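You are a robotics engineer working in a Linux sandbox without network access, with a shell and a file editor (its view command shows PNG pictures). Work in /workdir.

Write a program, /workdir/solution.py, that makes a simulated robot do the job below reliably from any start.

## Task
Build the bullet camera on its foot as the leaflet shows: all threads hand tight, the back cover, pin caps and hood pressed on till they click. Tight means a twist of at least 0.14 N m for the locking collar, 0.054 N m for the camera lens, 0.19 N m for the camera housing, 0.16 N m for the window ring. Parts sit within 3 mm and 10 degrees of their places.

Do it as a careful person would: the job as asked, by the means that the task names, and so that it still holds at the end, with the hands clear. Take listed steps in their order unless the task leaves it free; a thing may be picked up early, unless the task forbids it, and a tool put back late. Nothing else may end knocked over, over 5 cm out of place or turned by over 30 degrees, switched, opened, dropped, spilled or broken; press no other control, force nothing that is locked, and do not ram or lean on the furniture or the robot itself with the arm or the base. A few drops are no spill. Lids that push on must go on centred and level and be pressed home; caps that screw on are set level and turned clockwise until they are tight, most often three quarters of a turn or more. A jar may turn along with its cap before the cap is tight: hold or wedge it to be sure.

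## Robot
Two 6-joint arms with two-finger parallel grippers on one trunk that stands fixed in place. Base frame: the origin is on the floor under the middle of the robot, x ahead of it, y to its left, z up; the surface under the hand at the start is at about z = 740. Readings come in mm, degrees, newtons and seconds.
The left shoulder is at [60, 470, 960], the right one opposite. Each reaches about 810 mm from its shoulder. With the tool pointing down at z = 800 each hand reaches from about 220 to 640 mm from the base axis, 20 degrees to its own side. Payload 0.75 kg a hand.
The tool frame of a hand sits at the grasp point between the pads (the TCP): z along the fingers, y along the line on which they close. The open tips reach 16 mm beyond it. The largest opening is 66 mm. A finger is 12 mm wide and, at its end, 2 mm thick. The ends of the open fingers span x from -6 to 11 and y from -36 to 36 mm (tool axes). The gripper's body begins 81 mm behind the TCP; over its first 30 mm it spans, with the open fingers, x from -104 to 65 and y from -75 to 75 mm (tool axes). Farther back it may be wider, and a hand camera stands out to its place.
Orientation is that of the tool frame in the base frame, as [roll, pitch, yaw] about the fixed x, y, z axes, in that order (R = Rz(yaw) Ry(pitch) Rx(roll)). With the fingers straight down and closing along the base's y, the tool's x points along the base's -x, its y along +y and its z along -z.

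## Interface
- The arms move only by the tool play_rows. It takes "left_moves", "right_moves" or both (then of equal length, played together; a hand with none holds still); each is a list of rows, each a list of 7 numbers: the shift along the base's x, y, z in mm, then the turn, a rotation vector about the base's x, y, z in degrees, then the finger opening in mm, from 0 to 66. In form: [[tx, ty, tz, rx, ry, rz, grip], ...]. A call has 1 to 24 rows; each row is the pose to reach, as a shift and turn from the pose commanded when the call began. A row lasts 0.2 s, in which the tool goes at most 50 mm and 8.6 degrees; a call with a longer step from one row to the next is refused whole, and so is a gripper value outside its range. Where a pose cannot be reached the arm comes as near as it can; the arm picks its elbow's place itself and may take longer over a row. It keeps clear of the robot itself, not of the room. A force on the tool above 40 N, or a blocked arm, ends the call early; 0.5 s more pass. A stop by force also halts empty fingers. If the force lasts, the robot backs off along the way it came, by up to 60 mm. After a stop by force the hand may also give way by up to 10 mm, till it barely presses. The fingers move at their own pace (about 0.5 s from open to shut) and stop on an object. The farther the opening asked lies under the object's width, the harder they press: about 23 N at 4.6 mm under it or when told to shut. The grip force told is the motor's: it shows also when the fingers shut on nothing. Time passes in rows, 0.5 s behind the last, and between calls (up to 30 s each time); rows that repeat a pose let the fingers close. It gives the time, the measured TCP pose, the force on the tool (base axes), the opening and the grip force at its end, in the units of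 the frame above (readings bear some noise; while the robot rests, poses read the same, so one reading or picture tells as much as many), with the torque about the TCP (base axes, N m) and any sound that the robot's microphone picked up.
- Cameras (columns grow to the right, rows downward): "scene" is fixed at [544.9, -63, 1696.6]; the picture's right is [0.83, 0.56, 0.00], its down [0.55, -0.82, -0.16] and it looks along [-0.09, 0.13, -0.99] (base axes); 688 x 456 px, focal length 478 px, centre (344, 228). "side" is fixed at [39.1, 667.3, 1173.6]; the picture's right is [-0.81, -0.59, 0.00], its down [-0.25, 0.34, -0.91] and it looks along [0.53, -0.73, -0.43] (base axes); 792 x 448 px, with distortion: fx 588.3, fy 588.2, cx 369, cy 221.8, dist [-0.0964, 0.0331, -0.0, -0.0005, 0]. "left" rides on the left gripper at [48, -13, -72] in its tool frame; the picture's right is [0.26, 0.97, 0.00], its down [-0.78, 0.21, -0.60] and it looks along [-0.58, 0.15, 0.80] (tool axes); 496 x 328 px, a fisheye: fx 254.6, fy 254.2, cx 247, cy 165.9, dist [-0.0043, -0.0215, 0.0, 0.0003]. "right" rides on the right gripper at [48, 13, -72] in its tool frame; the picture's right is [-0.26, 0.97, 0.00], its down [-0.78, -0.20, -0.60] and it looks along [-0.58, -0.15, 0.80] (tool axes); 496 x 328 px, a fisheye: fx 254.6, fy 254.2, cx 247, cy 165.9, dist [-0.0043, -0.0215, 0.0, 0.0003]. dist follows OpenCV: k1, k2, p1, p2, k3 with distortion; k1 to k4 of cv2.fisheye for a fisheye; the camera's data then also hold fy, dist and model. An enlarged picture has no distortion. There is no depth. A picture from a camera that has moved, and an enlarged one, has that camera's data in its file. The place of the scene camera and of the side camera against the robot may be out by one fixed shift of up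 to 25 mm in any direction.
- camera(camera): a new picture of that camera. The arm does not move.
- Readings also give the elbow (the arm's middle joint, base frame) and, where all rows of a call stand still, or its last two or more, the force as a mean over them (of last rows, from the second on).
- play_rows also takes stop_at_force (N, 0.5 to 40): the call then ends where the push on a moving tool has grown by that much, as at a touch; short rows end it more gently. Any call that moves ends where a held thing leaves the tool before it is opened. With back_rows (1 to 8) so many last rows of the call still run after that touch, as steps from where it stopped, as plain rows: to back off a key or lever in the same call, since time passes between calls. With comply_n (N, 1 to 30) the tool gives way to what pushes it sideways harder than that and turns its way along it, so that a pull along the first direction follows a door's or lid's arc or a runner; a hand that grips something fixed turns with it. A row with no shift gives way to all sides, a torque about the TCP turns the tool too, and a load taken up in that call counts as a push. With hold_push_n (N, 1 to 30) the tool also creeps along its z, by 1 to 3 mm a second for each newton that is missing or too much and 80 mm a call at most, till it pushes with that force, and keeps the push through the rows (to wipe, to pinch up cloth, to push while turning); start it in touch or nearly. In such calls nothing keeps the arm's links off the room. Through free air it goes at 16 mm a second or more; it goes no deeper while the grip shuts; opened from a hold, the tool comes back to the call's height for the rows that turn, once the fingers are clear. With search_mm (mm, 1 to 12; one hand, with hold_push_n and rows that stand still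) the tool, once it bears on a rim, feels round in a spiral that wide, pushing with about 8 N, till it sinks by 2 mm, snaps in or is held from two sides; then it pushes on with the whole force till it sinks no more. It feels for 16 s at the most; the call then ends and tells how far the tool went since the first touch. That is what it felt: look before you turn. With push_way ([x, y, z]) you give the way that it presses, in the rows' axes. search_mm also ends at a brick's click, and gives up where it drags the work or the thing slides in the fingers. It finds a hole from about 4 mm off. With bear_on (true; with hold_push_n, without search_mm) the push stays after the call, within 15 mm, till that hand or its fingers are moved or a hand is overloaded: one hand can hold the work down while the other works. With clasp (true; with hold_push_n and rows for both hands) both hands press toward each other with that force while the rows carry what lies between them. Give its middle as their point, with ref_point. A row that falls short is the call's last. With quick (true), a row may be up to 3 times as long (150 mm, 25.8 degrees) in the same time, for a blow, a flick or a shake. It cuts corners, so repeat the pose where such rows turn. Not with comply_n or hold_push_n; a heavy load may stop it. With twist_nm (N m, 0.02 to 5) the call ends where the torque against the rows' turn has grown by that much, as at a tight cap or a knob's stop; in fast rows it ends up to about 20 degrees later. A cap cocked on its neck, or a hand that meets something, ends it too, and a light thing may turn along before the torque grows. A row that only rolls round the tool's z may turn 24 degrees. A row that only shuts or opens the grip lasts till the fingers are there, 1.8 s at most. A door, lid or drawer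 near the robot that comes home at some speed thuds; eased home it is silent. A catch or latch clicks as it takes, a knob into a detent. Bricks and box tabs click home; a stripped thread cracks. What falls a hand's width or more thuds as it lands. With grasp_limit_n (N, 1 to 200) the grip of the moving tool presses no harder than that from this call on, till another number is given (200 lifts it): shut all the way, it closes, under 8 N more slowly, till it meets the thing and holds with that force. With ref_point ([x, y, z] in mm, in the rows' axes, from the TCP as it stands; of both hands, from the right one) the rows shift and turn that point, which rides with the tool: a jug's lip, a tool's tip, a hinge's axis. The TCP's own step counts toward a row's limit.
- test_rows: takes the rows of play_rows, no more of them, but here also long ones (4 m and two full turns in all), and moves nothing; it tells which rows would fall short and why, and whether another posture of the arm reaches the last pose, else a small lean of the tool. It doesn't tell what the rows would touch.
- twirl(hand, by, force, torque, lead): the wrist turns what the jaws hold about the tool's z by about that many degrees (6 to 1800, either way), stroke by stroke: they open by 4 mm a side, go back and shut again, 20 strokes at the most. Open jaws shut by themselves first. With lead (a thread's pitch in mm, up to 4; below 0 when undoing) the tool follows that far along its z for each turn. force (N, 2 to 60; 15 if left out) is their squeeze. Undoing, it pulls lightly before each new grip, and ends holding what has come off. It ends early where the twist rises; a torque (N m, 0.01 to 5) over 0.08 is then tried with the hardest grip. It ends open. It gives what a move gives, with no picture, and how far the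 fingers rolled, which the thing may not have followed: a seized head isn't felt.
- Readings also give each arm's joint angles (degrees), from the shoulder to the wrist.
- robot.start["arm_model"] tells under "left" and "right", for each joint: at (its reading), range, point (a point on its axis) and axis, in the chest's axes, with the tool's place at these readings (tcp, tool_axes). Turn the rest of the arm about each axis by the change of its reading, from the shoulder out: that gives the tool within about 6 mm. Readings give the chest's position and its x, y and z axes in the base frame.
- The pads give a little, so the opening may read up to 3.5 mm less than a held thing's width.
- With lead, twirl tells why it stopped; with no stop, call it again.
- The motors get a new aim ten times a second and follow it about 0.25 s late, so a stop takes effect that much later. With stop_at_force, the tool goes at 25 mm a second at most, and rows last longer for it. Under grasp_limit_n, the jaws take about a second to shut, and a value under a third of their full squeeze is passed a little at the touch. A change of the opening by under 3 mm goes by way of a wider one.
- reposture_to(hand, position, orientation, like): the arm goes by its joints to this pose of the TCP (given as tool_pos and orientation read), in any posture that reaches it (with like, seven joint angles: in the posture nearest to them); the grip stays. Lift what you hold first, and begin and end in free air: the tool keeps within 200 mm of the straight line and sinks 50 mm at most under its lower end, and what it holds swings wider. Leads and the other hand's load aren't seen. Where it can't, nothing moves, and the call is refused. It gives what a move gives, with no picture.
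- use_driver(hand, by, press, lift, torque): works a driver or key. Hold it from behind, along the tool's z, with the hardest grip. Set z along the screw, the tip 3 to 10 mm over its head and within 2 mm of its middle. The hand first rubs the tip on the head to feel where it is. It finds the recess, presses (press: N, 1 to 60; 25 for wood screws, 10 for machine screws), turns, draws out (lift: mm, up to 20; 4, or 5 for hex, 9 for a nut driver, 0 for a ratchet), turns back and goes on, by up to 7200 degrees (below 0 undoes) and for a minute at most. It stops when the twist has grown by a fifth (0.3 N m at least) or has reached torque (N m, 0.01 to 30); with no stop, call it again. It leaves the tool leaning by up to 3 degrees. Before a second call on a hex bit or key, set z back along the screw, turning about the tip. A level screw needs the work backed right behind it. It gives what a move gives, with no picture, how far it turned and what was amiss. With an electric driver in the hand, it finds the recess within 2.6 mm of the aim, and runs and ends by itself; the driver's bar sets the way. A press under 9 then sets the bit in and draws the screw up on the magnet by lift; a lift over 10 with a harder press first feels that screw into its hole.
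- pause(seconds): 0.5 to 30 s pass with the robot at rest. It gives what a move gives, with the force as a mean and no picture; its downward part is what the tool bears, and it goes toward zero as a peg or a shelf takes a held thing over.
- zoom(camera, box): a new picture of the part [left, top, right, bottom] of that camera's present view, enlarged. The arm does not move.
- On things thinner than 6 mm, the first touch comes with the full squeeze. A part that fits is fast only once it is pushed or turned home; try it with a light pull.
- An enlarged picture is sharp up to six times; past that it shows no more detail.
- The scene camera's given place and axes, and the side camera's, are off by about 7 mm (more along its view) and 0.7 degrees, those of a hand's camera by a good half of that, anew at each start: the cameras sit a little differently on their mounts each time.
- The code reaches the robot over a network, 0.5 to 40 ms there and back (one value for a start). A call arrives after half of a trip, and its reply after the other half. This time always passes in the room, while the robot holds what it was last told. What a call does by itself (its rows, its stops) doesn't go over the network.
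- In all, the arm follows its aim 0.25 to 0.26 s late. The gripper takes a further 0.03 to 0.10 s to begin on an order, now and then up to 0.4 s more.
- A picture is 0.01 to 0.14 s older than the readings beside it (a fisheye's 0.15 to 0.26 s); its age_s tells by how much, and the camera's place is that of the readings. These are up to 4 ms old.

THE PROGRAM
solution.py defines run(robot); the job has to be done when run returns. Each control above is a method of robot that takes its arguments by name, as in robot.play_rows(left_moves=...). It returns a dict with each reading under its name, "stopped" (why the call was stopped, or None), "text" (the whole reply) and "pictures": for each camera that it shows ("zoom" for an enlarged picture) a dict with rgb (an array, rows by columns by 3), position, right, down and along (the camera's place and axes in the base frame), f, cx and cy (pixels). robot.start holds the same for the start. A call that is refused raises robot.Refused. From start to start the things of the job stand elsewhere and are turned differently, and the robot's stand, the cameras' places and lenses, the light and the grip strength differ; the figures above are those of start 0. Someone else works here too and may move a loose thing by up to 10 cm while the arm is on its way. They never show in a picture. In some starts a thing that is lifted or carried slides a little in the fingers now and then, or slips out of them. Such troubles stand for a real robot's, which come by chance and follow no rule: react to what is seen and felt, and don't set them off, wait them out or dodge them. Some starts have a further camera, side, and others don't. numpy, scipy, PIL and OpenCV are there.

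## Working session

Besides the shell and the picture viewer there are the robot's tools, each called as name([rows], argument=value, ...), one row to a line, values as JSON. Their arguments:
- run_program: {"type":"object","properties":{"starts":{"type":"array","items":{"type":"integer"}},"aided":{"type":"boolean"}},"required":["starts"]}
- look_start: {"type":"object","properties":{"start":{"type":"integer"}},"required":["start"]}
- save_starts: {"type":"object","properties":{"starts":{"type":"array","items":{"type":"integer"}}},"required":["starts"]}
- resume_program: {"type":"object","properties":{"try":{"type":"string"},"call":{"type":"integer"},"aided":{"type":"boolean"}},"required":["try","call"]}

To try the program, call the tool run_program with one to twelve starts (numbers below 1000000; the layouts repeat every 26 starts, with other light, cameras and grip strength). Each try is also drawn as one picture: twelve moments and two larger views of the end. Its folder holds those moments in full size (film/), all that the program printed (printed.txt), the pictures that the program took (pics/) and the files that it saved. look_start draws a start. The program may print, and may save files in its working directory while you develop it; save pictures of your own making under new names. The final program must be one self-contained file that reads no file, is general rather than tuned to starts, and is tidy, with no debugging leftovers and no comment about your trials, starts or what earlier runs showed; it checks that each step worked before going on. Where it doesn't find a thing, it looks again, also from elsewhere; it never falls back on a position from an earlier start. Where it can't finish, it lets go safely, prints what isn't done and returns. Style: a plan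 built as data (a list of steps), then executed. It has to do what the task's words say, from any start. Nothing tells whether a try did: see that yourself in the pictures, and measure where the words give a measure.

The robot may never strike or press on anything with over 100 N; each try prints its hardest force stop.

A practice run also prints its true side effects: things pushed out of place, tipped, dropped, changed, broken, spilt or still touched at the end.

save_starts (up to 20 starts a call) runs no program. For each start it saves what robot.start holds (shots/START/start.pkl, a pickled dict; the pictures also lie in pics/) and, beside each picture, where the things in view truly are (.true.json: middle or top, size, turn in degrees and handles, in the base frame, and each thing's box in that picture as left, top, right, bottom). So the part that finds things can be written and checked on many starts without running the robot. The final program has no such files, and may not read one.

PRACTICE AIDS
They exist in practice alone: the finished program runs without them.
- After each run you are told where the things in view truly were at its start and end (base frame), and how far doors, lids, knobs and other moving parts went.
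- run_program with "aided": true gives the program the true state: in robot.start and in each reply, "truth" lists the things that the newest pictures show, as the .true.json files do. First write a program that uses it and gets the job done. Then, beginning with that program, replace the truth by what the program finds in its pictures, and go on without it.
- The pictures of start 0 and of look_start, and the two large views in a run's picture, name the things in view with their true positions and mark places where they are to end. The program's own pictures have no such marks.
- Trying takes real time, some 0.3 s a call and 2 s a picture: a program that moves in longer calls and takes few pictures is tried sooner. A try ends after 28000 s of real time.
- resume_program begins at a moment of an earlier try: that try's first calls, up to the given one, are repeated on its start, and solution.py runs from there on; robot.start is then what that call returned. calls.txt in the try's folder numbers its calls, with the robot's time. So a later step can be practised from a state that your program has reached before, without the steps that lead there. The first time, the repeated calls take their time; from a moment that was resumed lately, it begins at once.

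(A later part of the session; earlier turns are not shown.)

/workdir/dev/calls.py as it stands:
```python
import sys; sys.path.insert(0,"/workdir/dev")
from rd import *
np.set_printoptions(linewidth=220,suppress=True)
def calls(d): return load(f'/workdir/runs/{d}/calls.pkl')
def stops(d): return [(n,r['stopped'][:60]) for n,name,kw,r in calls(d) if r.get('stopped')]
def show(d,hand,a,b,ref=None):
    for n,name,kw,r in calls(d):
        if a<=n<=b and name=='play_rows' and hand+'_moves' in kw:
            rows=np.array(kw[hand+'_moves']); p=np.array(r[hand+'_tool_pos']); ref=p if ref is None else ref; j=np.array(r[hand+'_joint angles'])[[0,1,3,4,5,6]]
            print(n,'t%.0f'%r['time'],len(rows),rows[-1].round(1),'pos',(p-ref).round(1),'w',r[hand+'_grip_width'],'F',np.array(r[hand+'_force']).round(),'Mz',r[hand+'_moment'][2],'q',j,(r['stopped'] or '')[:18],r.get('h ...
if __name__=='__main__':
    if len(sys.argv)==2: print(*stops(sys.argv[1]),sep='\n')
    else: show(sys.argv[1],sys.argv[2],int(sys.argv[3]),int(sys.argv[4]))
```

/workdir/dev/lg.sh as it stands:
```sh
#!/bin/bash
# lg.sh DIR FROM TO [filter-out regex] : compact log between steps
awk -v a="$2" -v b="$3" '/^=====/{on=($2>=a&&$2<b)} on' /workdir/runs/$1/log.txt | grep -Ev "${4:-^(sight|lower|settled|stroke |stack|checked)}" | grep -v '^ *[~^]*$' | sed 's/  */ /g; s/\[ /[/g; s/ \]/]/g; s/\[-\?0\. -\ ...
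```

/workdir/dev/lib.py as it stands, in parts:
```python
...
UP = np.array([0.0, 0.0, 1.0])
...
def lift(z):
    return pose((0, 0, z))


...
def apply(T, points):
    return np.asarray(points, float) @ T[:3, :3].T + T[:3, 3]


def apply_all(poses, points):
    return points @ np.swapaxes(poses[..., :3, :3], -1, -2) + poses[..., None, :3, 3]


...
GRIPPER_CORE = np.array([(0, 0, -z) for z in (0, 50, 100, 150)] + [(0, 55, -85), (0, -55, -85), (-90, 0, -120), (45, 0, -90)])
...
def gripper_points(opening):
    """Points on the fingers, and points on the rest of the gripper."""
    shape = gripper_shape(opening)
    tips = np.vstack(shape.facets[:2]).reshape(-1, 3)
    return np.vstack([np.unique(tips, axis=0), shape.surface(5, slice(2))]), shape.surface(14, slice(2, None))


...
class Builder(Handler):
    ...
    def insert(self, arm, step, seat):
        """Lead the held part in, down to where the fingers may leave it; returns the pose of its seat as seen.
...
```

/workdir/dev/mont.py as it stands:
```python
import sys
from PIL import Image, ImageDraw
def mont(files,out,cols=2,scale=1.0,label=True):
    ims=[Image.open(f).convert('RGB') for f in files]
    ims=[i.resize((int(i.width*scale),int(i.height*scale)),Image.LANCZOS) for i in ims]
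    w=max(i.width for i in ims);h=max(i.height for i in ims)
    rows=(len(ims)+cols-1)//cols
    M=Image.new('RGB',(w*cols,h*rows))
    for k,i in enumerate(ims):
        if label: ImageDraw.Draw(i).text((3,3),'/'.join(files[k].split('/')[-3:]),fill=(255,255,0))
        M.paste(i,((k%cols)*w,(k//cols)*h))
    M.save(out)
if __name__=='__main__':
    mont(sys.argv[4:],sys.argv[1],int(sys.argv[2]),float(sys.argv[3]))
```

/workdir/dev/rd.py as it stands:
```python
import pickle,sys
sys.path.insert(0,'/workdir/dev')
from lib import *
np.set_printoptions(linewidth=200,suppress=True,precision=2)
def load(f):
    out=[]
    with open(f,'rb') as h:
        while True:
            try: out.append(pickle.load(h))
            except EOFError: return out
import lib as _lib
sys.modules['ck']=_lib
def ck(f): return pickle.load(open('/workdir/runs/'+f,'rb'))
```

```bash
cd /workdir; cat > /tmp/m.py <<'E'
import sys,pickle,re; sys.path.insert(0,'dev')
from lib import *
import collections
np.set_printoptions(linewidth=200,suppress=True,precision=0)
D=[d for s in (4,5) for d in pickle.load(open(f'runs/040_start{s}/map.pkl','rb'))]
C=collections.Counter()
recs=[]
for side,T,q,text in D:
    m=re.search(r'short: row ([\d, ]+) \(row (\d+): (.*?); short by ([\d.]+) mm',text)
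    if not m: C[text[:40]]+=1; recs.append((side,T,q,None)); continue
    rows=[int(x) for x in m[1].split(',')]
    C[m[3],rows[0]<=7, rows[-1]==23]+=1
    if 'body' in m[3] and rows[0]>7: recs.append((side,T,q,160-10*(rows[0]-7)+float(m[4])))
    elif rows[0]<=7 and len(recs)<0: print(text)
print(C)
pickle.dump(recs,open('/tmp/body.pkl','wb'))
for side,T,q,z in [r for r in recs if r[3] is not None][:60]:
    W=apply(T,(0,0,-199.45)); print(side,T[:3,3],'z',z,'wrist',W+UP*z,'q',q,'x',T[:3,0].round(2)*100)
E
python /tmp/m.py
```

```text
Counter({'every row is in reach': 886, ('joint 6 at its end (1 is at the shoulder)', True, True): 64, ("the arm would meet the robot's body", False, True): 45, ('the arm is stretched', True, True): 2, ('joint 5 at its end (1 is at the shoulder)', True, True): 1, ('the arm is stretched', True, False): 1, ('joint 5, 6 at its end (1 is at the shoulder)', True, True): 1})
1 [313. -63. 745.] z 107.0 wrist [171. -89. 990.] q [ 79.  68.  48. -50.  72. -71.] x [68. 13. 72.]
1 [295. -14. 745.] z 5.0 wrist [170. -26. 905.] q [ 78.  53.  76. -49.  56. 113.] x [-77.  -7. -63.]
-1 [260. -95. 745.] z 77.0 wrist [139. -51. 974.] q [ 79.  43. 100. -50.  57.  86.] x [-72. -55. -42.]
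-1 [ 265. -197.  745.] z 27.0 wrist [ 231. -167.  966.] q [ 61.  28. 121. -22.  36. -59.] x [ 73. -65.  23.]
1 [318. 229. 745.] z 84.0 wrist [201. 197. 988.] q [ 63.  31. 129. -76.  38. -33.] x [77. 21. 61.]
1 [268. 260. 745.] z 79.0 wrist [165. 150. 955.] q [ 72.  38. 121. -49.  60. 103.] x [-86.  31. -41.]
-1 [ 308. -133.  745.] z 48.0 wrist [ 232. -114.  977.] q [ 64.  35. 110. -39.  37. -70.] x [ 89. -22.  39.]
1 [262. 258. 745.] z 51.0 wrist [217. 134. 945.] q [ 65.  38. 114. -32.  64. 158.] x [-26. -70. -66.]
-1 [ 270. -349.  745.] z 88.0 wrist [ 194. -247.  987.] q [ 59.  29. 139. -56.  45. -15.] x [ 46. -62.  64.]
1 [293. -70. 745.] z 35.0 wrist [240. -85. 972.] q [ 72.  66.  42. -17.  73. -87.] x [92. 27. 28.]
-1 [264. -98. 745.] z 98.0 wrist [ 129. -147.  982.] q [  78.   37.  123. -101.   38.   51.] x [ 45. -88.  13.]
1 [286. -75. 745.] z 31.0 wrist [134. -66. 906.] q [ 82.  63.  62. -59.  61. 112.] x [-65.   4. -76.]
-1 [275. -79. 745.] z 80.0 wrist [160. -57. 986.] q [ 76.  41. 101. -52.  49. -54.] x [ 79. -15.  59.]
-1 [269.  24. 745.] z 44.0 wrist [185.  36. 970.] q [ 76.  52.  72. -30.  57. 101.] x [-90.  13. -42.]
1 [266. 121. 745.] z 112.0 wrist [189. -11. 985.] q [ 75.  56.  78. -33.  87. -47.] x [55. 39. 73.]
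-1 [ 292. -218.  745.] z 105.0 wrist [ 147. -216.  988.] q [ 71.  33. 136. -98.  44. -14.] x [69. -1. 72.]
-1 [ 264. -173.  745.] z 39.0 wrist [ 192. -159.  969.] q [ 67.  29. 123. -44.  31. 117.] x [-91.  18. -37.]
1 [270.  -1. 745.] z 95.0 wrist [127. -16. 979.] q [ 82.  53.  81. -56.  60.  66.] x [-46.  80. -38.]
1 [320. 224. 745.] z 43.0 wrist [242. 178. 965.] q [ 58.  31. 122. -48.  38. -50.] x [77. 45. 46.]
1 [270. 289. 745.] z 82.0 wrist [194. 198. 987.] q [ 64.  30. 130. -48.  47. -24.] x [52. 62. 60.]
-1 [285.  54. 745.] z 14.0 wrist [262.  67. 957.] q [ 69.  62.  49.  -8.  71. -78.] x [ 86. -49.  13.]
1 [321. 219. 745.] z 121.0 wrist [178. 149. 985.] q [ 70.  41. 120. -71.  58. -23.] x [54. 26. 80.]
1 [272. 282. 745.] z 103.0 wrist [161. 165. 965.] q [ 72.  40. 124. -54.  63.  50.] x [-49.  80.  33.]
-1 [ 260. -202.  745.] z 72.0 wrist [ 161. -160.  985.] q [ 72.  31. 125. -55.  41. -38.] x [ 78. -33.  54.]
-1 [ 269. -227.  745.] z 120.0 wrist [ 121. -171.  987.] q [ 78.  38. 128. -71.  56. -17.] x [ 57. -22.  79.]
-1 [ 280. -138.  745.] z 62.0 wrist [201. -85. 982.] q [ 70.  38. 106. -37.  51. -49.] x [ 73. -49.  48.]
-1 [ 262. -194.  745.] z 39.0 wrist [ 202. -176.  973.] q [ 64.  27. 126. -38.  30. -66.] x [ 91. -26.  31.]
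1 [264. -37. 745.] z 50.0 wrist [166.  18. 960.] q [ 77.  46.  90. -54.  31. 136.] x [-86. -32. -40.]
-1 [ 267. -219.  745.] z 41.0 wrist [ 223. -125.  956.] q [ 65.  35. 113. -29.  57. -29.] x [ 37. -77.  52.]
-1 [274.  76. 745.] z 55.0 wrist [170.  82. 970.] q [ 79.  62.  54. -35.  64.  98.] x [-85.   5. -52.]
1 [266. 232. 745.] z 84.0 wrist [154. 186. 988.] q [ 72.  31. 131. -64.  42.  53.] x [-27.  96.   9.]
1 [ 261. -113.  745.] z 52.0 wrist [176. -99. 977.] q [ 79.  66.  43. -27.  63.  80.] x [-89.  14. -43.]
1 [264.  -3. 745.] z 24.0 wrist [226. -17. 964.] q [ 71.  50.  75. -14.  57. -81.] x [92. 34. 20.]
1 [318. 233. 745.] z 89.0 wrist [158. 223. 953.] q [  68.   37.  136. -103.   51.   44.] x [32. 81. 49.]
-1 [268.  87. 745.] z 44.0 wrist [190.  61. 971.] q [ 76.  57.  62. -27.  50.  73.] x [-86. -29. -41.]
1 [286. 219. 745.] z 16.0 wrist [257. 189. 956.] q [ 55.  27. 122. -22.  35. -69.] x [78. 59. 21.]
-1 [ 283. -242.  745.] z 110.0 wrist [ 194. -116.  981.] q [ 69.  43. 111. -44.  68. -23.] x [ 36. -52.  77.]
1 [267. -48. 745.] z 80.0 wrist [160.  53. 960.] q [  77.   46.   99. -107.   25.  132.] x [-49.  46. -74.]
-1 [273. -63. 745.] z 7.0 wrist [247. -29. 947.] q [ 67.  44.  87. -13.  56. -52.] x [ 59. -78.  21.]
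1 [ 272. -102.  745.] z 70.0 wrist [166. -23. 964.] q [ 78.  54.  77. -61.  30. 110.] x [-76.  16. -63.]
1 [269. 195. 745.] z 61.0 wrist [163. 205. 975.] q [ 69.  27. 135. -86.  28. 145.] x [-84.   9. -53.]
1 [287.  16. 745.] z 46.0 wrist [138.  75. 909.] q [ 79.  46. 105. -98.  43. 143.] x [-55.  22. -80.]
-1 [ 276. -407.  745.] z 97.0 wrist [ 203. -280.  977.] q [ 53.  33. 142. -63.  49.  -6.] x [ 34. -59.  74.]
-1 [ 263. -214.  745.] z 24.0 wrist [ 224. -151.  954.] q [ 63.  31. 118. -26.  46. 142.] x [-49.  79. -37.]
-1 [308.  78. 745.] z 70.0 wrist [203.  82. 985.] q [ 75.  64.  50. -35.  63. -87.] x [85. -3. 52.]
```

```bash
cd /workdir; cat > /tmp/m2.py <<'E'
import sys,pickle; sys.path.insert(0,'dev')
from lib import *
from scipy.optimize import least_squares
np.set_printoptions(linewidth=200,suppress=True,precision=1)
recs=pickle.load(open('/tmp/body.pkl','rb'))
hit=np.array([lift(z)@T for s,T,q,z in recs if z is not None])
free=np.array([lift(z)@T for s,T,q,zz in recs if zz is None for z in (0,40,80,120)]+[lift(zz+z)@T for s,T,q,zz in recs if zz is not None for z in (10,30)])
def dist(Ts,X,Z,S):
    P=apply_all(Ts,S[:,:3]); dx,dz=P[...,0]-X,P[...,2]-Z
    d=np.where((dx>0)|(dz>0),np.hypot(np.maximum(dx,0),np.maximum(dz,0)),np.maximum(dx,dz))
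    return d-S[:,3]
def spheres(v): return np.array([(v[0],0,v[1],v[2]),(v[3],0,v[4],v[5]),(0,v[6],v[7],v[8]),(0,-v[6],v[7],v[8]),(0,0,v[9],v[10])])
v0=np.array([-90,-120,35,45,-90,25,55,-85,25,-190,35.])
for X,Z in((120,900),(150,940),(100,940),(140,880)):
    def res(x):
        S=spheres(x[2:]); return np.r_[dist(hit,x[0],x[1],S).min(1),np.minimum(dist(free,x[0],x[1],S).min(1),0),0.03*(x[2:]-v0)]
    r=least_squares(res,np.r_[X,Z,v0],loss='soft_l1',f_scale=3)
    S=spheres(r.x[2:]); d=dist(hit,*r.x[:2],S)
    print(r.cost,r.x,'\n',d.min(1),d.argmin(1),np.sort(dist(free,*r.x[:2],S).min(1))[:12])
E
python /tmp/m2.py
```

```text
105.51955798466493 [ 182.5  839.4  -95.2 -111.6   19.7   25.8  -74.8   31.    18.9  -23.4   57.7 -142.1   30.3] 
 [ 1.2  0.8 -0.2 -0.1  0.8  3.  -0.7 -1.1 -1.   1.9 -3.  -1.4  0.2  1.2 -0.1 -1.1  0.6  2.9  1.6  0.9 -0.5 -1.2  6.7  0.5 -1.   0.4  1.2 -6.9  4.9  1.4 -2.5 -3.6 -0.2  2.2  3.4 -2.8  0.8  0.8  0.4
  3.  -1.4  3.   2.1  2.2  1. ] [0 4 2 0 0 1 0 2 0 0 2 4 0 1 0 0 1 3 0 0 0 0 3 0 0 0 0 1 2 1 3 1 0 0 1 0 0 3 0 1 1 1 0 3 0] [-2.5 -2.3 -2.  -1.4 -1.4 -1.3 -1.1 -1.1 -1.1 -1.1 -1.  -0.9]
1415.3441413670414 [ 202.9  954.8   -4.1   -8.8   57.7   49.   -37.8    2.1    8.5  -15.4   48.5 -137.   -17.6] 
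 [30.2 23.4 -8.5 -0.2 49.1  1.3 40.  -0.7  4.2 26.1 -4.8 -3.7  5.8  3.7 -0.6  7.4  1.1 -1.9 52.7  3.8 19.5 37.3  6.4 -8.1 -0.8 13.2 -5.5 -1.2  3.3  7.5 -1.  -3.7 -2.3 22.8  5.6 21.3 17.1  1.1  8.5
  9.6  2.5 -1.1 11.1  1.4 39. ] [4 4 4 0 0 1 0 2 0 0 0 4 0 1 0 4 1 4 0 0 0 4 3 0 0 0 0 1 0 1 3 1 0 4 1 0 0 3 0 3 1 4 0 3 0] [-8.1 -8.1 -5.5 -5.5 -4.8 -4.8 -3.7 -3.7 -3.7 -3.7 -3.1 -3.1]
1337.0301707022359 [239.9 919.5  -4.   -5.9  20.7  37.1 -15.5 -16.    7.9  -9.3  13.  -90.  -18.2] 
 [ 27.2  16.5 -10.9   0.3  43.6  -0.2  41.2  -0.2   5.3  27.   -2.8  -4.5   1.1   4.8   0.6  10.8   1.    1.3  53.9   5.   19.9  34.7   0.1  -6.6   1.4  14.5  -4.5  -1.5   4.    5.3  -0.8  -2.6  -1.7
  23.9   5.6  21.7  18.4  -3.4   8.9   2.6  -0.7  -2.4  12.2   1.7  38.9] [4 4 4 0 4 4 0 2 0 0 0 4 4 1 0 4 1 4 0 0 0 4 4 0 0 0 0 4 0 4 4 1 0 4 1 0 0 4 0 4 4 4 0 3 4] [-6.6 -6.6 -4.5 -4.5 -4.5 -4.5 -3.4 -2.8 -2.8 -2.6 -2.6 -2.4]
103.9878463320794 [ 183.   840.1  -95.3 -111.7   19.    25.6  -74.9   30.5   15.4  -18.8   61.7 -142.7   29.8] 
 [ 1.2  0.5 -0.7  0.   0.9  2.8 -0.6 -1.2 -1.   2.  -2.4 -1.3  0.2  1.3 -0.1 -1.   0.7  3.5  1.6  0.9 -0.6 -1.4  7.1  0.2 -1.1  0.5  1.3 -6.9  4.6  1.4 -1.6 -3.7 -0.1  2.   3.5 -3.   0.7  1.3  0.6
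  2.9 -1.5  3.1  2.1  1.7  1. ] [0 4 2 0 0 1 0 2 0 0 2 1 0 1 0 0 1 3 0 0 0 0 3 2 0 0 0 1 2 1 3 1 0 0 1 0 0 3 0 1 1 1 0 3 0] [-2.4 -2.4 -1.4 -1.3 -1.3 -1.2 -1.2 -1.1 -1.  -1.  -1.  -0.8]
```

```bash
cd /workdir; cat >> /tmp/m2.py <<'E'
print('----')
for name,P in (('body',gripper_points(22)[1]),('core',GRIPPER_CORE),('few',np.array([(-95,0,-112),(45,0,-80),(0,60,-80),(0,-60,-80),(0,0,-150)]))):
    S=np.c_[P,np.zeros(len(P))]
    def res(x): return np.r_[dist(hit,x[0],x[1],S).min(1)-x[2],np.minimum(dist(free,x[0],x[1],S).min(1)-x[2],0)]
    r=least_squares(res,[183,840,10.],loss='soft_l1',f_scale=3); print(name,r.cost,r.x,np.sort(res(r.x)[:len(hit)]),np.sort(res(r.x)[len(hit):])[:10])
S=np.c_[GRIPPER_CORE,np.zeros(8)]
def inside(Ts,X,Z):
    P=apply_all(Ts,GRIPPER_CORE); return np.maximum(P[...,0]-X,P[...,2]-Z).min(1)
for X,Z in((205,860),(210,865),(215,870)): print(X,Z,np.sort(inside(hit,X,Z))[[0,5,20,-5,-3,-1]],(inside(free,X,Z)<0).mean())
E
python /tmp/m2.py | sed -n '/----/,$p'
```

```text
----
body 293.97714635737276 [ 1708.   2378.3 -1541.5] [-8.6 -7.7 -4.5 -4.5 -4.1 -3.  -2.6 -2.3 -1.9 -1.9 -1.9 -1.8 -1.3 -1.3 -1.2 -0.9  0.1  0.6  1.1  1.3  1.4  1.6  1.6  1.8  1.8  1.9  2.5  2.9  2.9  2.9  3.   3.6  3.6  3.9  4.   4.   4.   4.1  4.3
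  4.8  5.   5.1  5.9  6.6  6.7] [-8.6 -8.6 -7.7 -5.1 -3.5 -3.3 -3.3 -2.8 -1.9 -1.8]
core 309.1743494353787 [174.5 848.7  19.8] [-12.2  -7.   -7.   -6.2  -5.1  -4.9  -4.9  -3.8  -3.6  -3.4  -3.3  -2.   -1.6  -1.1  -0.8  -0.3  -0.2  -0.2  -0.2   0.1   0.2   0.6   0.7   1.    1.    1.1   1.1   1.1   1.5   1.5   1.6   1.7   1.8
   2.3   2.5   3.3   5.4   5.9   6.    6.4   6.4   8.4   9.1  10.1  10.4] [-6.2 -6.2 -5.3 -2.2 -0.8  0.   0.   0.   0.   0. ]
few 192.0979284794734 [177.1 838.6  20.8] [-10.4  -6.2  -5.   -4.9  -3.3  -3.1  -2.9  -2.9  -2.8  -2.2  -1.   -1.   -0.9  -0.8  -0.7  -0.3  -0.1  -0.1  -0.    0.    0.1   0.1   0.2   0.3   0.6   0.6   1.    1.1   1.1   1.2   1.3   1.3   1.3
   1.6   2.1   2.1   3.2   4.1   4.8   4.8   4.9   5.7   6.    6.4  11.8] [-3.6 -2.2 -2.2 -1.3 -1.2 -1.  -0.5 -0.5  0.   0. ]
205 860 [-16.9  -7.6  -0.4   9.9   9.9  10.6] 0.007429829389102917
210 865 [-21.9 -12.6  -5.4   4.9   4.9   5.6] 0.012933406714364337
215 870 [-26.9 -17.6 -10.4  -0.1  -0.1   0.6] 0.02283984589983489
```

```bash
cd /workdir; for s in 14 19 20 22 24 25 1 3 6 7 13; do echo "== $s: $(grep -c '^plan' runs/038_start$s/log.txt) plans; unsettled $(grep -c '^unsettled' runs/038_start$s/log.txt); $(grep -E 'DONE|GAVE' runs/038_start$s/log.txt) $(tail -1 runs/038_start$s/log.txt | cut -c1-80)"; awk '/^=====/{st=$2" "$3} /^TROUBLE|^HEARD/{print "   ",st,$0}' runs/038_start$s/log.txt | cut -c1-150 | tr '\n' ';' | sed 's/HEARD//g; s/  */ /g'; echo; done; cat /tmp/ins.py | head -20
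```

```text
== 14: 16 plans; unsettled 0; DONE ===== 99 end t 1751.7 call 1403 cpu 135 real 4151 rss 255
 1 cover snap; 11 cap snap; 12 cap snap; 15 hood snap;
== 19: 17 plans; unsettled 1; DONE ===== 99 end t 1744.7 call 1386 cpu 112 real 4100 rss 256
 1 cover snap; 11 cap snap; 12 cap snap; 15 hood snap;
== 20: 19 plans; unsettled 1; DONE ===== 99 end t 1958.0 call 1558 cpu 133 real 4493 rss 260
 1 cover snap; 7 spacer TROUBLE the spacer does not sit in the fingers as it should ; 11 cap snap; 12 cap snap; 15 hood snap;
== 22: 16 plans; unsettled 0; DONE ===== 99 end t 1831.3 call 1529 cpu 147 real 4347 rss 257
 1 cover snap; 11 cap snap; 12 cap snap; 15 hood snap;
== 24: 20 plans; unsettled 2; DONE ===== 99 end t 2013.3 call 1629 cpu 152 real 4600 rss 258
 1 cover snap; 11 cap snap; 12 cap TROUBLE the cap is not where it was ; 12 cap snap; 15 hood snap;
== 25: 19 plans; unsettled 0; DONE ===== 99 end t 1932.9 call 1544 cpu 114 real 4511 rss 258
 1 cover snap; 11 cap snap; 12 cap snap; 15 hood snap;
== 1: 20 plans; unsettled 1; DONE ===== 99 end t 2285.9 call 1794 cpu 189 real 4831 rss 263
 1 cover snap; 6 sensor TROUBLE the sensor left the fingers ; 11 cap snap; 12 cap snap; 15 hood snap;
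== 3: 19 plans; unsettled 2; DONE ===== 99 end t 2056.7 call 1670 cpu 135 real 4999 rss 256
 1 cover snap; 11 cap snap; 12 cap snap; 15 hood snap;
== 6: 19 plans; unsettled 0; DONE ===== 99 end t 2132.6 call 1759 cpu 167 real 5232 rss 252
 1 cover snap; 4 spacer TROUBLE the spacer is not where it was put ; 11 cap snap; 12 cap snap; 15 hood snap;
== 7: 16 plans; unsettled 2; DONE ===== 99 end t 2143.4 call 1669 cpu 210 real 4642 rss 259
 1 cover snap; 11 cap snap; 12 cap snap; 15 hood snap;
== 13: 21 plans; unsettled 0; DONE ===== 99 end t 2638.0 call 1934 cpu 318 real 5857 rss 261
 1 cover TROUBLE no cover is in sight ; 1 cover snap; 11 cap snap; 12 cap snap; 15 hood snap;
import glob,re,sys,numpy as np
sys.path.insert(0,'dev'); import lib
from lib import *
import collections
pat=sys.argv[1]
N=collections.Counter(); out=collections.defaultdict(list)
for d in sorted(glob.glob(f'runs/{pat}_start*')):
    i=-1
    for l in open(d+'/log.txt'):
        if l.startswith('====='): i=int(l.split()[1]); 
        if l.startswith('held'): sh=l.split()[3]
        if l.startswith('inserted'):
            v=[float(x) for x in re.findall(r'-?\d+\.\d*',l)]; off=np.array(v[1:7]); st=PLAN[i]; N[st.kind]+=1
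            ok=off[2] < min(st.free + 2.5, st.entry - 0.4) - st.seat and norm(off[:2]) < 2.5 and norm(off[3:5]) < 7
            if not ok: out[st.kind].append(f"{d[6:8]}s{d.split('start')[1]}:z{off[2]+st.seat:.1f} l{norm(off[:2]):.1f} t{norm(off[3:5]):.0f} q{sh[1:4]}")
for k in out: print(k,N[k],len(out[k]),'entry',last_step(k).entry,'free',last_step(k).free,'|',' | '.join(out[k][:30]))
print(N)
```

```bash
cd /workdir; echo S20; dev/lg.sh 038_start20 7 8 | head -40; echo S24; dev/lg.sh 038_start24 12 13 | head -24; echo S1;  dev/lg.sh 038_start1 6 7 | head -30
```

```text
S20
===== 7 spacer t 715.7 call 565 cpu 76 real 1342 rss 260
plan spacer [-195. -19. 5.] tilt 0 cost 2.3 right lean 15 grasp 15 w 9.0 22.0 LAST t 715.7
seen v70 spacer 0.95/0 [1.3 2.3 -0.2 0.1 0.6 -0.] at [-194.1 -16.7 -0.2] tilt 0.6 TRUE -193 -18 -0.5 y-120 t0
closed 7.4 [-0.92 0.37 -0.62]
held v71 spacer 0.29/62 [0.8 1.4 3.6 0.1 -0.1 -0.] at [1. -18.7 113.9] tilt 0.5 TRUE 1 -20 126.5 y129 t17
TROUBLE the spacer does not sit in the fingers as it should 
held v73 spacer 0.34/41 [1.3 0.7 4.6 0.1 0.3 -0.] at [-171.6 74.7 14.8] tilt 0.7 TRUE -171 75 25.5 y147 t16
plan spacer [-169. 78. 5.] tilt 0 cost 2.3 right lean 15 grasp 15 w 9.0 22.0 LAST t 837.4
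seen v74 spacer 1.00/0 [-1.1 -1. -0.3 0.6 -0.4 0.] at [-170. 76.8 -0.3] tilt 0.7 TRUE -169 77 -0.5 y147 t0
closed 8.2 [0.12 -0.07 -0.81]
held v75 spacer 0.75/67 [0.3 -0. 1.6 0.2 0.1 -0.] at [2.2 -19. 112.9] tilt 0.6 TRUE 2 -19 113.5 y126 t1
held v77 spacer 0.79/47 [-0.6 -0.4 0.5 -2.8 3.8 0.] at [1.1 -17.4 87.4] tilt 5.4 TRUE 2 -17 87.5 y125 t2
inserted -2.81 [0.21 0.05 5.96 -2.61 4.59 0.48]
placed v79 spacer 0.88/136 [0.2 -0.4 0.1 0.4 -1.4 -0.] at [0.9 -17.5 81.3] tilt 1.4 TRUE 1 -17 81.5 y131 t0
S24
===== 12 cap t 1287.4 call 1065 cpu 124 real 2731 rss 258
plan cap [-70. 127. 6.] tilt 0 cost 3.7 left lean 30 grasp 30 w 9.0 22.0 LAST t 1287.4
seen v139 cap 0.00/0 at [-70.1 127. 0.1] tilt 0.0 TRUE -70 127 0.0 y40 t0
seen v139 cap 0.00/0 at [-70.1 127. 0.1] tilt 0.0 TRUE -70 127 0.0 y40 t0
TROUBLE the cap is not where it was 
found cap q0.93 [-137. 90. 6.] t0 y-0 TRUE -136 90 0.0 y84 t0
plan cap [-137. 90. 6.] tilt 0 cost 3.7 left lean 30 grasp 30 w 9.0 22.0 LAST t 1373.5
seen v140 cap 0.98/0 [-0.1 -1. -0.9 -0.2 0.5 -0.] at [-136.7 89.4 -0.7] tilt 0.5 TRUE -136 90 0.0 y84 t0
closed 7.8 [0.59 -0. 0.14]
held v141 cap 0.49/107 [-0.9 1.1 1.9 -0. -0.4 0.] at [-0.3 12.7 115.1] tilt 0.7 TRUE 0 13 115.0 y154 t1
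held v143 cap 0.76/89 [0.6 0.1 0.5 -0.1 0. -0.] at [1.8 14.7 101.] tilt 0.8 TRUE 1 15 101.0 y154 t1
inserted 3.83 [0.73 -1.67 6.56 -0.31 -0.58 0.54]
held v145 cap 0.73/77 [0.3 -0.5 -0.3 -0.6 0.2 -0.] at [0.4 15.4 97.2] tilt 0.5 TRUE 0 16 97.0 y153 t1
inserted 0.41 [-0.15 -1. 2.38 -0.03 0.71 0.28]
placed v147 cap 0.74/137 [0.3 -0.5 -1. -0.6 -0.4 0.] at [1.6 15.9 95.5] tilt 0.7 TRUE 1 16 96.0 y150 t0
placed v149 cap 0.91/140 [-0.1 0.7 -0.1 -0.1 -0.4 0.] at [1.1 16. 95.8] tilt 1.0 TRUE 1 16 96.0 y150 t0
press 3 [0.28 -1.1 -0.12] [-5.5 4.6 6.6] []
press 6 [0.52 -1.41 -0.51] [-2.2 1.6 7.2] []
HEARD snap
press 9 [0.18 -0.53 -2.] [-4.4 4. 9.3] ['snap']
placed v151 cap 0.92/132 [-0.5 -0.4 -0.5 0.1 -0.4 -0.] at [0.8 16. 94.9] tilt 1.1 TRUE 1 16 95.0 y150 t0
S1
===== 6 sensor t 915.0 call 680 cpu 110 real 1526 rss 263
plan sensor [-135. 235. 13.] tilt 0 cost 1.4 left lean 15 grasp 15 w 44.6 58.0 LAST t 915.0
seen v77 sensor 0.69/0 [0.4 0. -0.4 0. 0.2 -0.1] at [-134.6 235. 7.6] tilt 0.2 TRUE -135 235 8.0 y0 t0
closed 43.0 [0.33 0.12 -0.2]
held v78 sensor 0.30/368 [-0.3 1.2 1.3 5.4 -0.6 -0.7] at [-3.3 0.9 108.9] tilt 5.6 TRUE -4 1 110.0 y0 t8
held v80 sensor 0.36/342 [0. -0.1 1.6 -5.3 -0.3 -0.1] at [4. 1.2 116.4] tilt 6.0 TRUE 3 2 116.0 y0 t11
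held v82 sensor 0.38/349 [0.1 -0.2 -0.1 -0.4 -1.2 0.3] at [0.3 -0.7 113.1] tilt 1.2 TRUE -1 0 113.0 y1 t8
held v84 sensor 0.49/352 [0. -0.2 -0.1 0.1 -2.2 0.2] at [1.9 -1. 102.9] tilt 2.4 TRUE 1 -1 103.0 y0 t8
inserted 20.24 [0.74 -0.71 23.41 -0.35 -2.29 -0.01]
held v86 sensor 0.49/352 [0.1 -0.1 -0.1 0. -1.7 0.2] at [1.3 0.9 107.4] tilt 1.2 TRUE 1 2 107.0 y1 t5
held v88 sensor 0.84/375 [0.3 0.2 0.1 0.8 -3.7 0.7] at [3.4 -0.2 102.4] tilt 6.0 TRUE 2 0 102.0 y2 t6
inserted 19.39 [2.47 0.64 22.95 -0.18 -5.95 2.22]
held v90 sensor 0.83/352 [-0.1 -0.4 -0.4 -0.1 -0.1 0.1] at [-1.3 3.5 102.2] tilt 0.8 TRUE -2 4 102.0 y0 t1
TROUBLE the sensor left the fingers 
placed v92 sensor 0.86/384 [0.3 0.6 -3.1 0.1 -0.6 -0.7] at [0.2 0.3 79.9] tilt 0.7 TRUE 0 0 80.0 y-2 t0
placed v94 sensor 0.88/377 [-0.2 -0. 0.1 -0. -0.1 0.] at [0.3 0.3 79.9] tilt 0.6 TRUE 0 0 80.0 y-2 t0
```

```bash
cd /workdir; echo S6; dev/lg.sh 038_start6 4 5 | head -40; echo S13; dev/lg.sh 038_start13 -1 2 '^(sight|lower|settled|stroke|swing|thread|stack|checked|fingers)' | head -70
```

```text
S6
===== 4 spacer t 607.6 call 475 cpu 80 real 1203 rss 252
plan spacer [-134. -134. 5.] tilt 0 cost 4.0 right lean 35 grasp 35 w 9.0 22.0 LAST t 607.6
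seen v57 spacer 1.00/0 [-1.1 -0.6 -0.1 0.6 0.3 0.] at [-135.4 -134.5 -0.1] tilt 0.6 TRUE -134 -134 -0.5 y10 t0
closed 7.8 [0.01 -0.12 0.11]
held v58 spacer 0.54/80 [2.4 1. 0.6 0. -0.3 -0.1] at [-0.4 -15.6 112.5] tilt 0.9 TRUE -3 -18 113.5 y-81 t2
held v60 spacer 0.69/62 [-1.9 -1.2 1.1 -3. 3.9 0.1] at [-4.1 -19. 87.8] tilt 5.6 TRUE -5 -20 88.5 y-81 t3
inserted -0.1 [-3.87 -1.56 18.56 -2.95 4.94 -0.91]
placed v62 spacer 0.18/147 [0.1 0.3 4.2 -1. 0.5 0.] at [0.4 -17.1 72.8] tilt 1.1 TRUE -5 -20 88.5 y-81 t3
TROUBLE the spacer is not where it was put 
placed v64 spacer 0.20/158 [0.1 -1. 30.2 -0.4 0.7 0.] at [0.2 -18.3 98.8] tilt 0.8 TRUE -5 -20 88.5 y-81 t3
found spacer q0.58 [-41. -59. 4.] t95 y-8 TRUE -41 -59 -1.5 y-83 t90
inspected v66 spacer 0.72/0 at [-42. -53.8 4.] tilt 89.0 TRUE -41 -59 -1.5 y-83 t90
plan spacer [-197. -255. 6.] tilt 0 cost 4.1 right lean 35 grasp 35 w 9.0 22.0 LAST t 764.3
seen v68 spacer 0.92/0 [-0.6 0.7 0.3 -0.6 -0.1 -0.] at [-197.2 -254.2 0.3] tilt 0.6 TRUE -197 -254 -0.5 y5 t0
closed 7.8 [-1.37 -0.9 -0.84]
held v69 spacer 0.64/75 [0.8 0.2 0.1 0.1 -1. 0.] at [0.4 -18.8 111.6] tilt 1.0 TRUE 0 -20 111.5 y105 t1
held v71 spacer 0.65/60 [-0.9 -0.5 0.7 -0.1 0.1 0.] at [-2.2 -17.9 88.] tilt 0.6 TRUE -2 -18 87.5 y105 t1
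inserted 0.69 [-0.46 -0.07 18.62 -0.72 0.7 0.04]
placed v73 spacer 0.77/145 [-0. 0.2 0.7 0.5 -1.5 -0.] at [-0.4 -17.4 69.3] tilt 1.6 TRUE 0 -17 68.5 y75 t0
S13
===== -1 survey t 0.0 call 0 cpu 1 real 0 rss 98
found housing q0.88 [-97. -292. 27.] t0 y-0 TRUE -97 -291 0.0 y0 t0
found hood q0.85 [-176. -165. 23.] t0 y-157 TRUE -175 -165 -0.5 y-153 t0
found collar q0.93 [-29. -242. 6.] t0 y-0 TRUE -29 -241 0.0 y78 t0
found cover q0.41 [-21. -116. 38.] t0 y114 TRUE -72 -39 -16.0 y117 t119
found window q0.60 [-220. 20. 5.] t21 y0 TRUE -220 20 -3.0 y173 t19
found lens q0.85 [-84. 180. 13.] t0 y0 TRUE -84 180 0.0 y47 t0
found spacer q0.87 [-202. -242. 5.] t0 y-0 TRUE -201 -242 -0.5 y19 t0
found spacer q0.82 [64. -169. 6.] t0 y0 TRUE 63 -168 -0.5 y-98 t0
found spacer q0.78 [-66. -207. 5.] t0 y0 TRUE -66 -207 -0.5 y4 t0
found cap q0.70 [-21. -316. -4.] t0 y-0 TRUE -22 -315 -10.0 y51 t0
found cap q0.58 [-37. -290. 6.] t0 y-0 TRUE -37 -289 0.0 y97 t0
found spacer q0.57 [-234. -38. -4.] t0 y-0 TRUE -234 -39 -10.5 y22 t0
inspected v1 cover 0.00/0 at [-13.6 -74.3 43.3] tilt 112.0 TRUE -72 -39 -16.0 y117 t119
inspected v3 window 0.71/0 at [-217.7 18.6 -2.2] tilt 19.3 TRUE -220 20 -3.0 y173 t19
inspected v5 cap 0.65/0 at [-22.4 -313.9 -10.] tilt 0.0 TRUE -22 -315 -10.0 y51 t0
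inspected v7 cap 0.68/0 at [-37.1 -290.4 -0.] tilt 0.0 TRUE -37 -289 0.0 y97 t0
inspected v9 spacer 0.58/0 at [-233.7 -39.1 -10.1] tilt 0.0 TRUE -234 -39 -10.5 y22 t0
found cover q0.43 [-81. -25. 37.] t36 y148 TRUE -72 -39 -16.0 y117 t119
inspected v11 cover 0.30/0 at [-91.4 0.5 43.3] tilt 111.9 TRUE -72 -39 -16.0 y117 t119
found cover q0.45 [-81. -27. 37.] t32 y145 TRUE -72 -39 -16.0 y117 t119
inspected v13 cover 0.31/0 at [-91.9 0.5 42.9] tilt 111.7 TRUE -72 -39 -16.0 y117 t119
missing ['cover']
===== 0 collar t 461.6 call 249 cpu 194 real 865 rss 261
plan collar [-29. -242. 6.] tilt 0 cost 6.4 right lean 15 grasp 15 w 29.8 43.0 to [-154. -77. 0.] t0 t 461.6
seen v15 collar 0.83/0 [-0.6 0.2 1. 0. -0.4 0.] at [-29.5 -241.6 1.] tilt 0.4 TRUE -29 -241 0.0 y78 t0
closed 28.1 [0.49 -0.14 0.68]
held v16 collar 0.60/146 [0.5 0.5 0.2 0.4 -0.8 -0.] at [-154.3 -74.4 12.4] tilt 1.0 TRUE -155 -74 13.0 y108 t0
plan collar [-152. -76. 6.] tilt 0 cost 0.9 left lean 15 grasp 15 w 29.8 43.0 LAST t 516.1
seen v17 collar 0.77/0 [-0.2 0.7 -0.4 -0.2 -0.1 0.] at [-152. -75.2 -0.4] tilt 0.2 TRUE -152 -75 0.0 y107 t0
closed 28.7 [-0.11 -0.88 0.14]
held v18 collar 0.68/225 [0.2 -0.2 1.6 -1.1 -0.3 -0.] at [1.4 3.6 53.1] tilt 0.9 TRUE 2 3 53.0 y127 t1
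held v20 collar 0.74/209 [-0.2 0.2 0.2 0.5 0.7 -0.] at [-0.1 0.5 35.6] tilt 1.0 TRUE 1 0 35.0 y127 t1
inserted -0.64 [-0.08 -0.05 4.76 -0.7 0.54 0.27]
placed v22 collar 0.66/255 [0. -0.1 -0.8 -0.6 -0.3 0.] at [0.1 0.7 35.2] tilt 0.7 TRUE 0 0 35.0 y127 t0
placed v24 collar 0.83/277 [-0.1 0.1 0.4 -0.1 0.2 0.] at [-0.4 0.4 35.1] tilt 0.7 TRUE 0 0 35.0 y127 t0
placed v26 collar 0.80/273 [0.1 0. -1. -0.5 -0.1 0.] at [-0.9 -0.1 33.6] tilt 0.5 TRUE 0 0 33.0 y159 t0
placed v28 collar 0.78/272 [-0. -0. -0.8 -0.7 0.2 0.] at [-0.9 -0.2 32.5] tilt 0.7 TRUE 0 0 32.0 y-169 t0
placed v30 collar 0.80/269 [0.1 0.1 -1.1 -0.5 -0.3 0.] at [-0.7 -0. 30.9] tilt 0.6 TRUE 0 0 31.0 y-140 t0
STOPPED stopped in row 3 (left hand): the torque grew by the amount asked; the commanded pose is now the measured one
placed v32 collar 0.78/273 [-0.2 -0.1 0.5 -0.6 0.5 0.] at [-1.5 0.1 30.9] tilt 0.8 TRUE 0 0 30.0 y127 t0
===== 1 cover t 719.6 call 412 cpu 206 real 1284 rss 261
TROUBLE no cover is in sight 
found cover q0.67 [-67. 23. 30.] t46 y30 TRUE -66 23 -9.0 y31 t45
inspected v34 cover 0.80/0 at [-43.6 37.2 2.7] tilt 45.4 TRUE -66 23 -9.0 y31 t45
plan cover [-67. 23. 29.] tilt 45 cost 0.9 left lean 20 grasp 25 w 49.4 62.0 LAST t 832.8
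seen v36 cover 0.85/0 [0.9 -0.9 -0.1 0.3 1.3 -0.9] at [-42.7 36.3 2.6] tilt 44.5 TRUE -66 23 -9.0 y31 t45
closed 47.3 [-0.57 -0.5 -0.59]
held v37 cover 0.79/509 [-0.3 -0.3 -0.3 -0.4 0.7 0.2] at [-2.8 3.3 50.6] tilt 1.0 TRUE -1 4 51.0 y-179 t1
held v39 cover 0.85/448 [0.1 -0. 0.1 0.1 -0.1 0.4] at [-0.8 1.1 27.9] tilt 1.1 TRUE 0 1 28.0 y-179 t1
inserted 0.03 [-0.13 0.08 1.81 -0.08 0.86 0.21]
press 3 [-1. -0.2 1.38] [3.5 -3.2 4.2] []
HEARD snap
press 6 [-1.18 -0.46 0.3] [-1.7 0.4 6.3] ['snap']
placed v41 cover 0.87/563 [0. 0. 0.1 0. -0.3 1.1] at [-0.6 0.7 26.1] tilt 0.3 TRUE -1 0 26.0 y-179 t0
```

```bash
cd /workdir; ls runs/038_start13 | head -30; python dev/mont.py /tmp/a.png 3 1 runs/038_start13/v001* runs/038_start13/v011* runs/038_start13/v012* runs/038_start13/v013* runs/038_start13/v014* runs/038_start13/v034*; python - <<'E'
import sys; sys.path.insert(0,'dev')
from calls import *
import pickle
last=None
for n,name,kw,r in [(0,'s',{},pickle.load(open('runs/038_start13/start.pkl','rb')))]+calls('038_start13')[:470]:
    for t in r.get('truth',[]):
        if t['name']=='back cover' and (t['centre'],t['tilt'])!=last: last=(t['centre'],t['tilt']); print(n,name,r.get('time'),t)
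E
```

```text
calls.pkl
calls.txt
film
film.png
log.txt
pics
printed.txt
solution.py
start.pkl
v001_inspected.jpg
v002_inspected.jpg
v003_inspected.jpg
v004_inspected.jpg
v005_inspected.jpg
v006_inspected.jpg
v007_inspected.jpg
v008_inspected.jpg
v009_inspected.jpg
v010_inspected.jpg
v011_inspected.jpg
v012_inspected.jpg
v013_inspected.jpg
v014_inspected.jpg
v015_seen.jpg
v016_held.jpg
v017_seen.jpg
v018_stack.jpg
v019_stack.jpg
v020_stack.jpg
v021_stack.jpg
0 s 0.0 {'name': 'back cover', 'centre': [509.0, 4.0, 788.0], 'size': [56.0, 56.0, 76.0], 'yaw': 24.0, 'tilt': 0, 'foot_top_z': [750.0, 826.0]}
65 play_rows 78.0 {'name': 'back cover', 'centre': [456.0, 81.0, 774.0], 'size': [56.0, 56.0, 76.0], 'yaw': 27.0, 'tilt': 116, 'foot_top_z': [731.0, 816.0]}
66 camera None {'name': 'back cover', 'centre': [456.0, 81.0, 772.0], 'size': [56.0, 56.0, 76.0], 'yaw': 27.0, 'tilt': 116, 'foot_top_z': [729.0, 815.0]}
67 play_rows 81.1 {'name': 'back cover', 'centre': [458.0, 81.0, 772.0], 'size': [56.0, 56.0, 76.0], 'yaw': 27.0, 'tilt': 119, 'foot_top_z': [725.0, 818.0]}
281 play_rows 534.8 {'name': 'back cover', 'centre': [465.0, 141.0, 779.0], 'size': [56.0, 56.0, 76.0], 'yaw': -59.0, 'tilt': 46, 'foot_top_z': [730.0, 828.0]}
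282 play_rows 538.8 {'name': 'back cover', 'centre': [464.0, 143.0, 779.0], 'size': [56.0, 56.0, 76.0], 'yaw': -59.0, 'tilt': 45, 'foot_top_z': [732.0, 826.0]}
```

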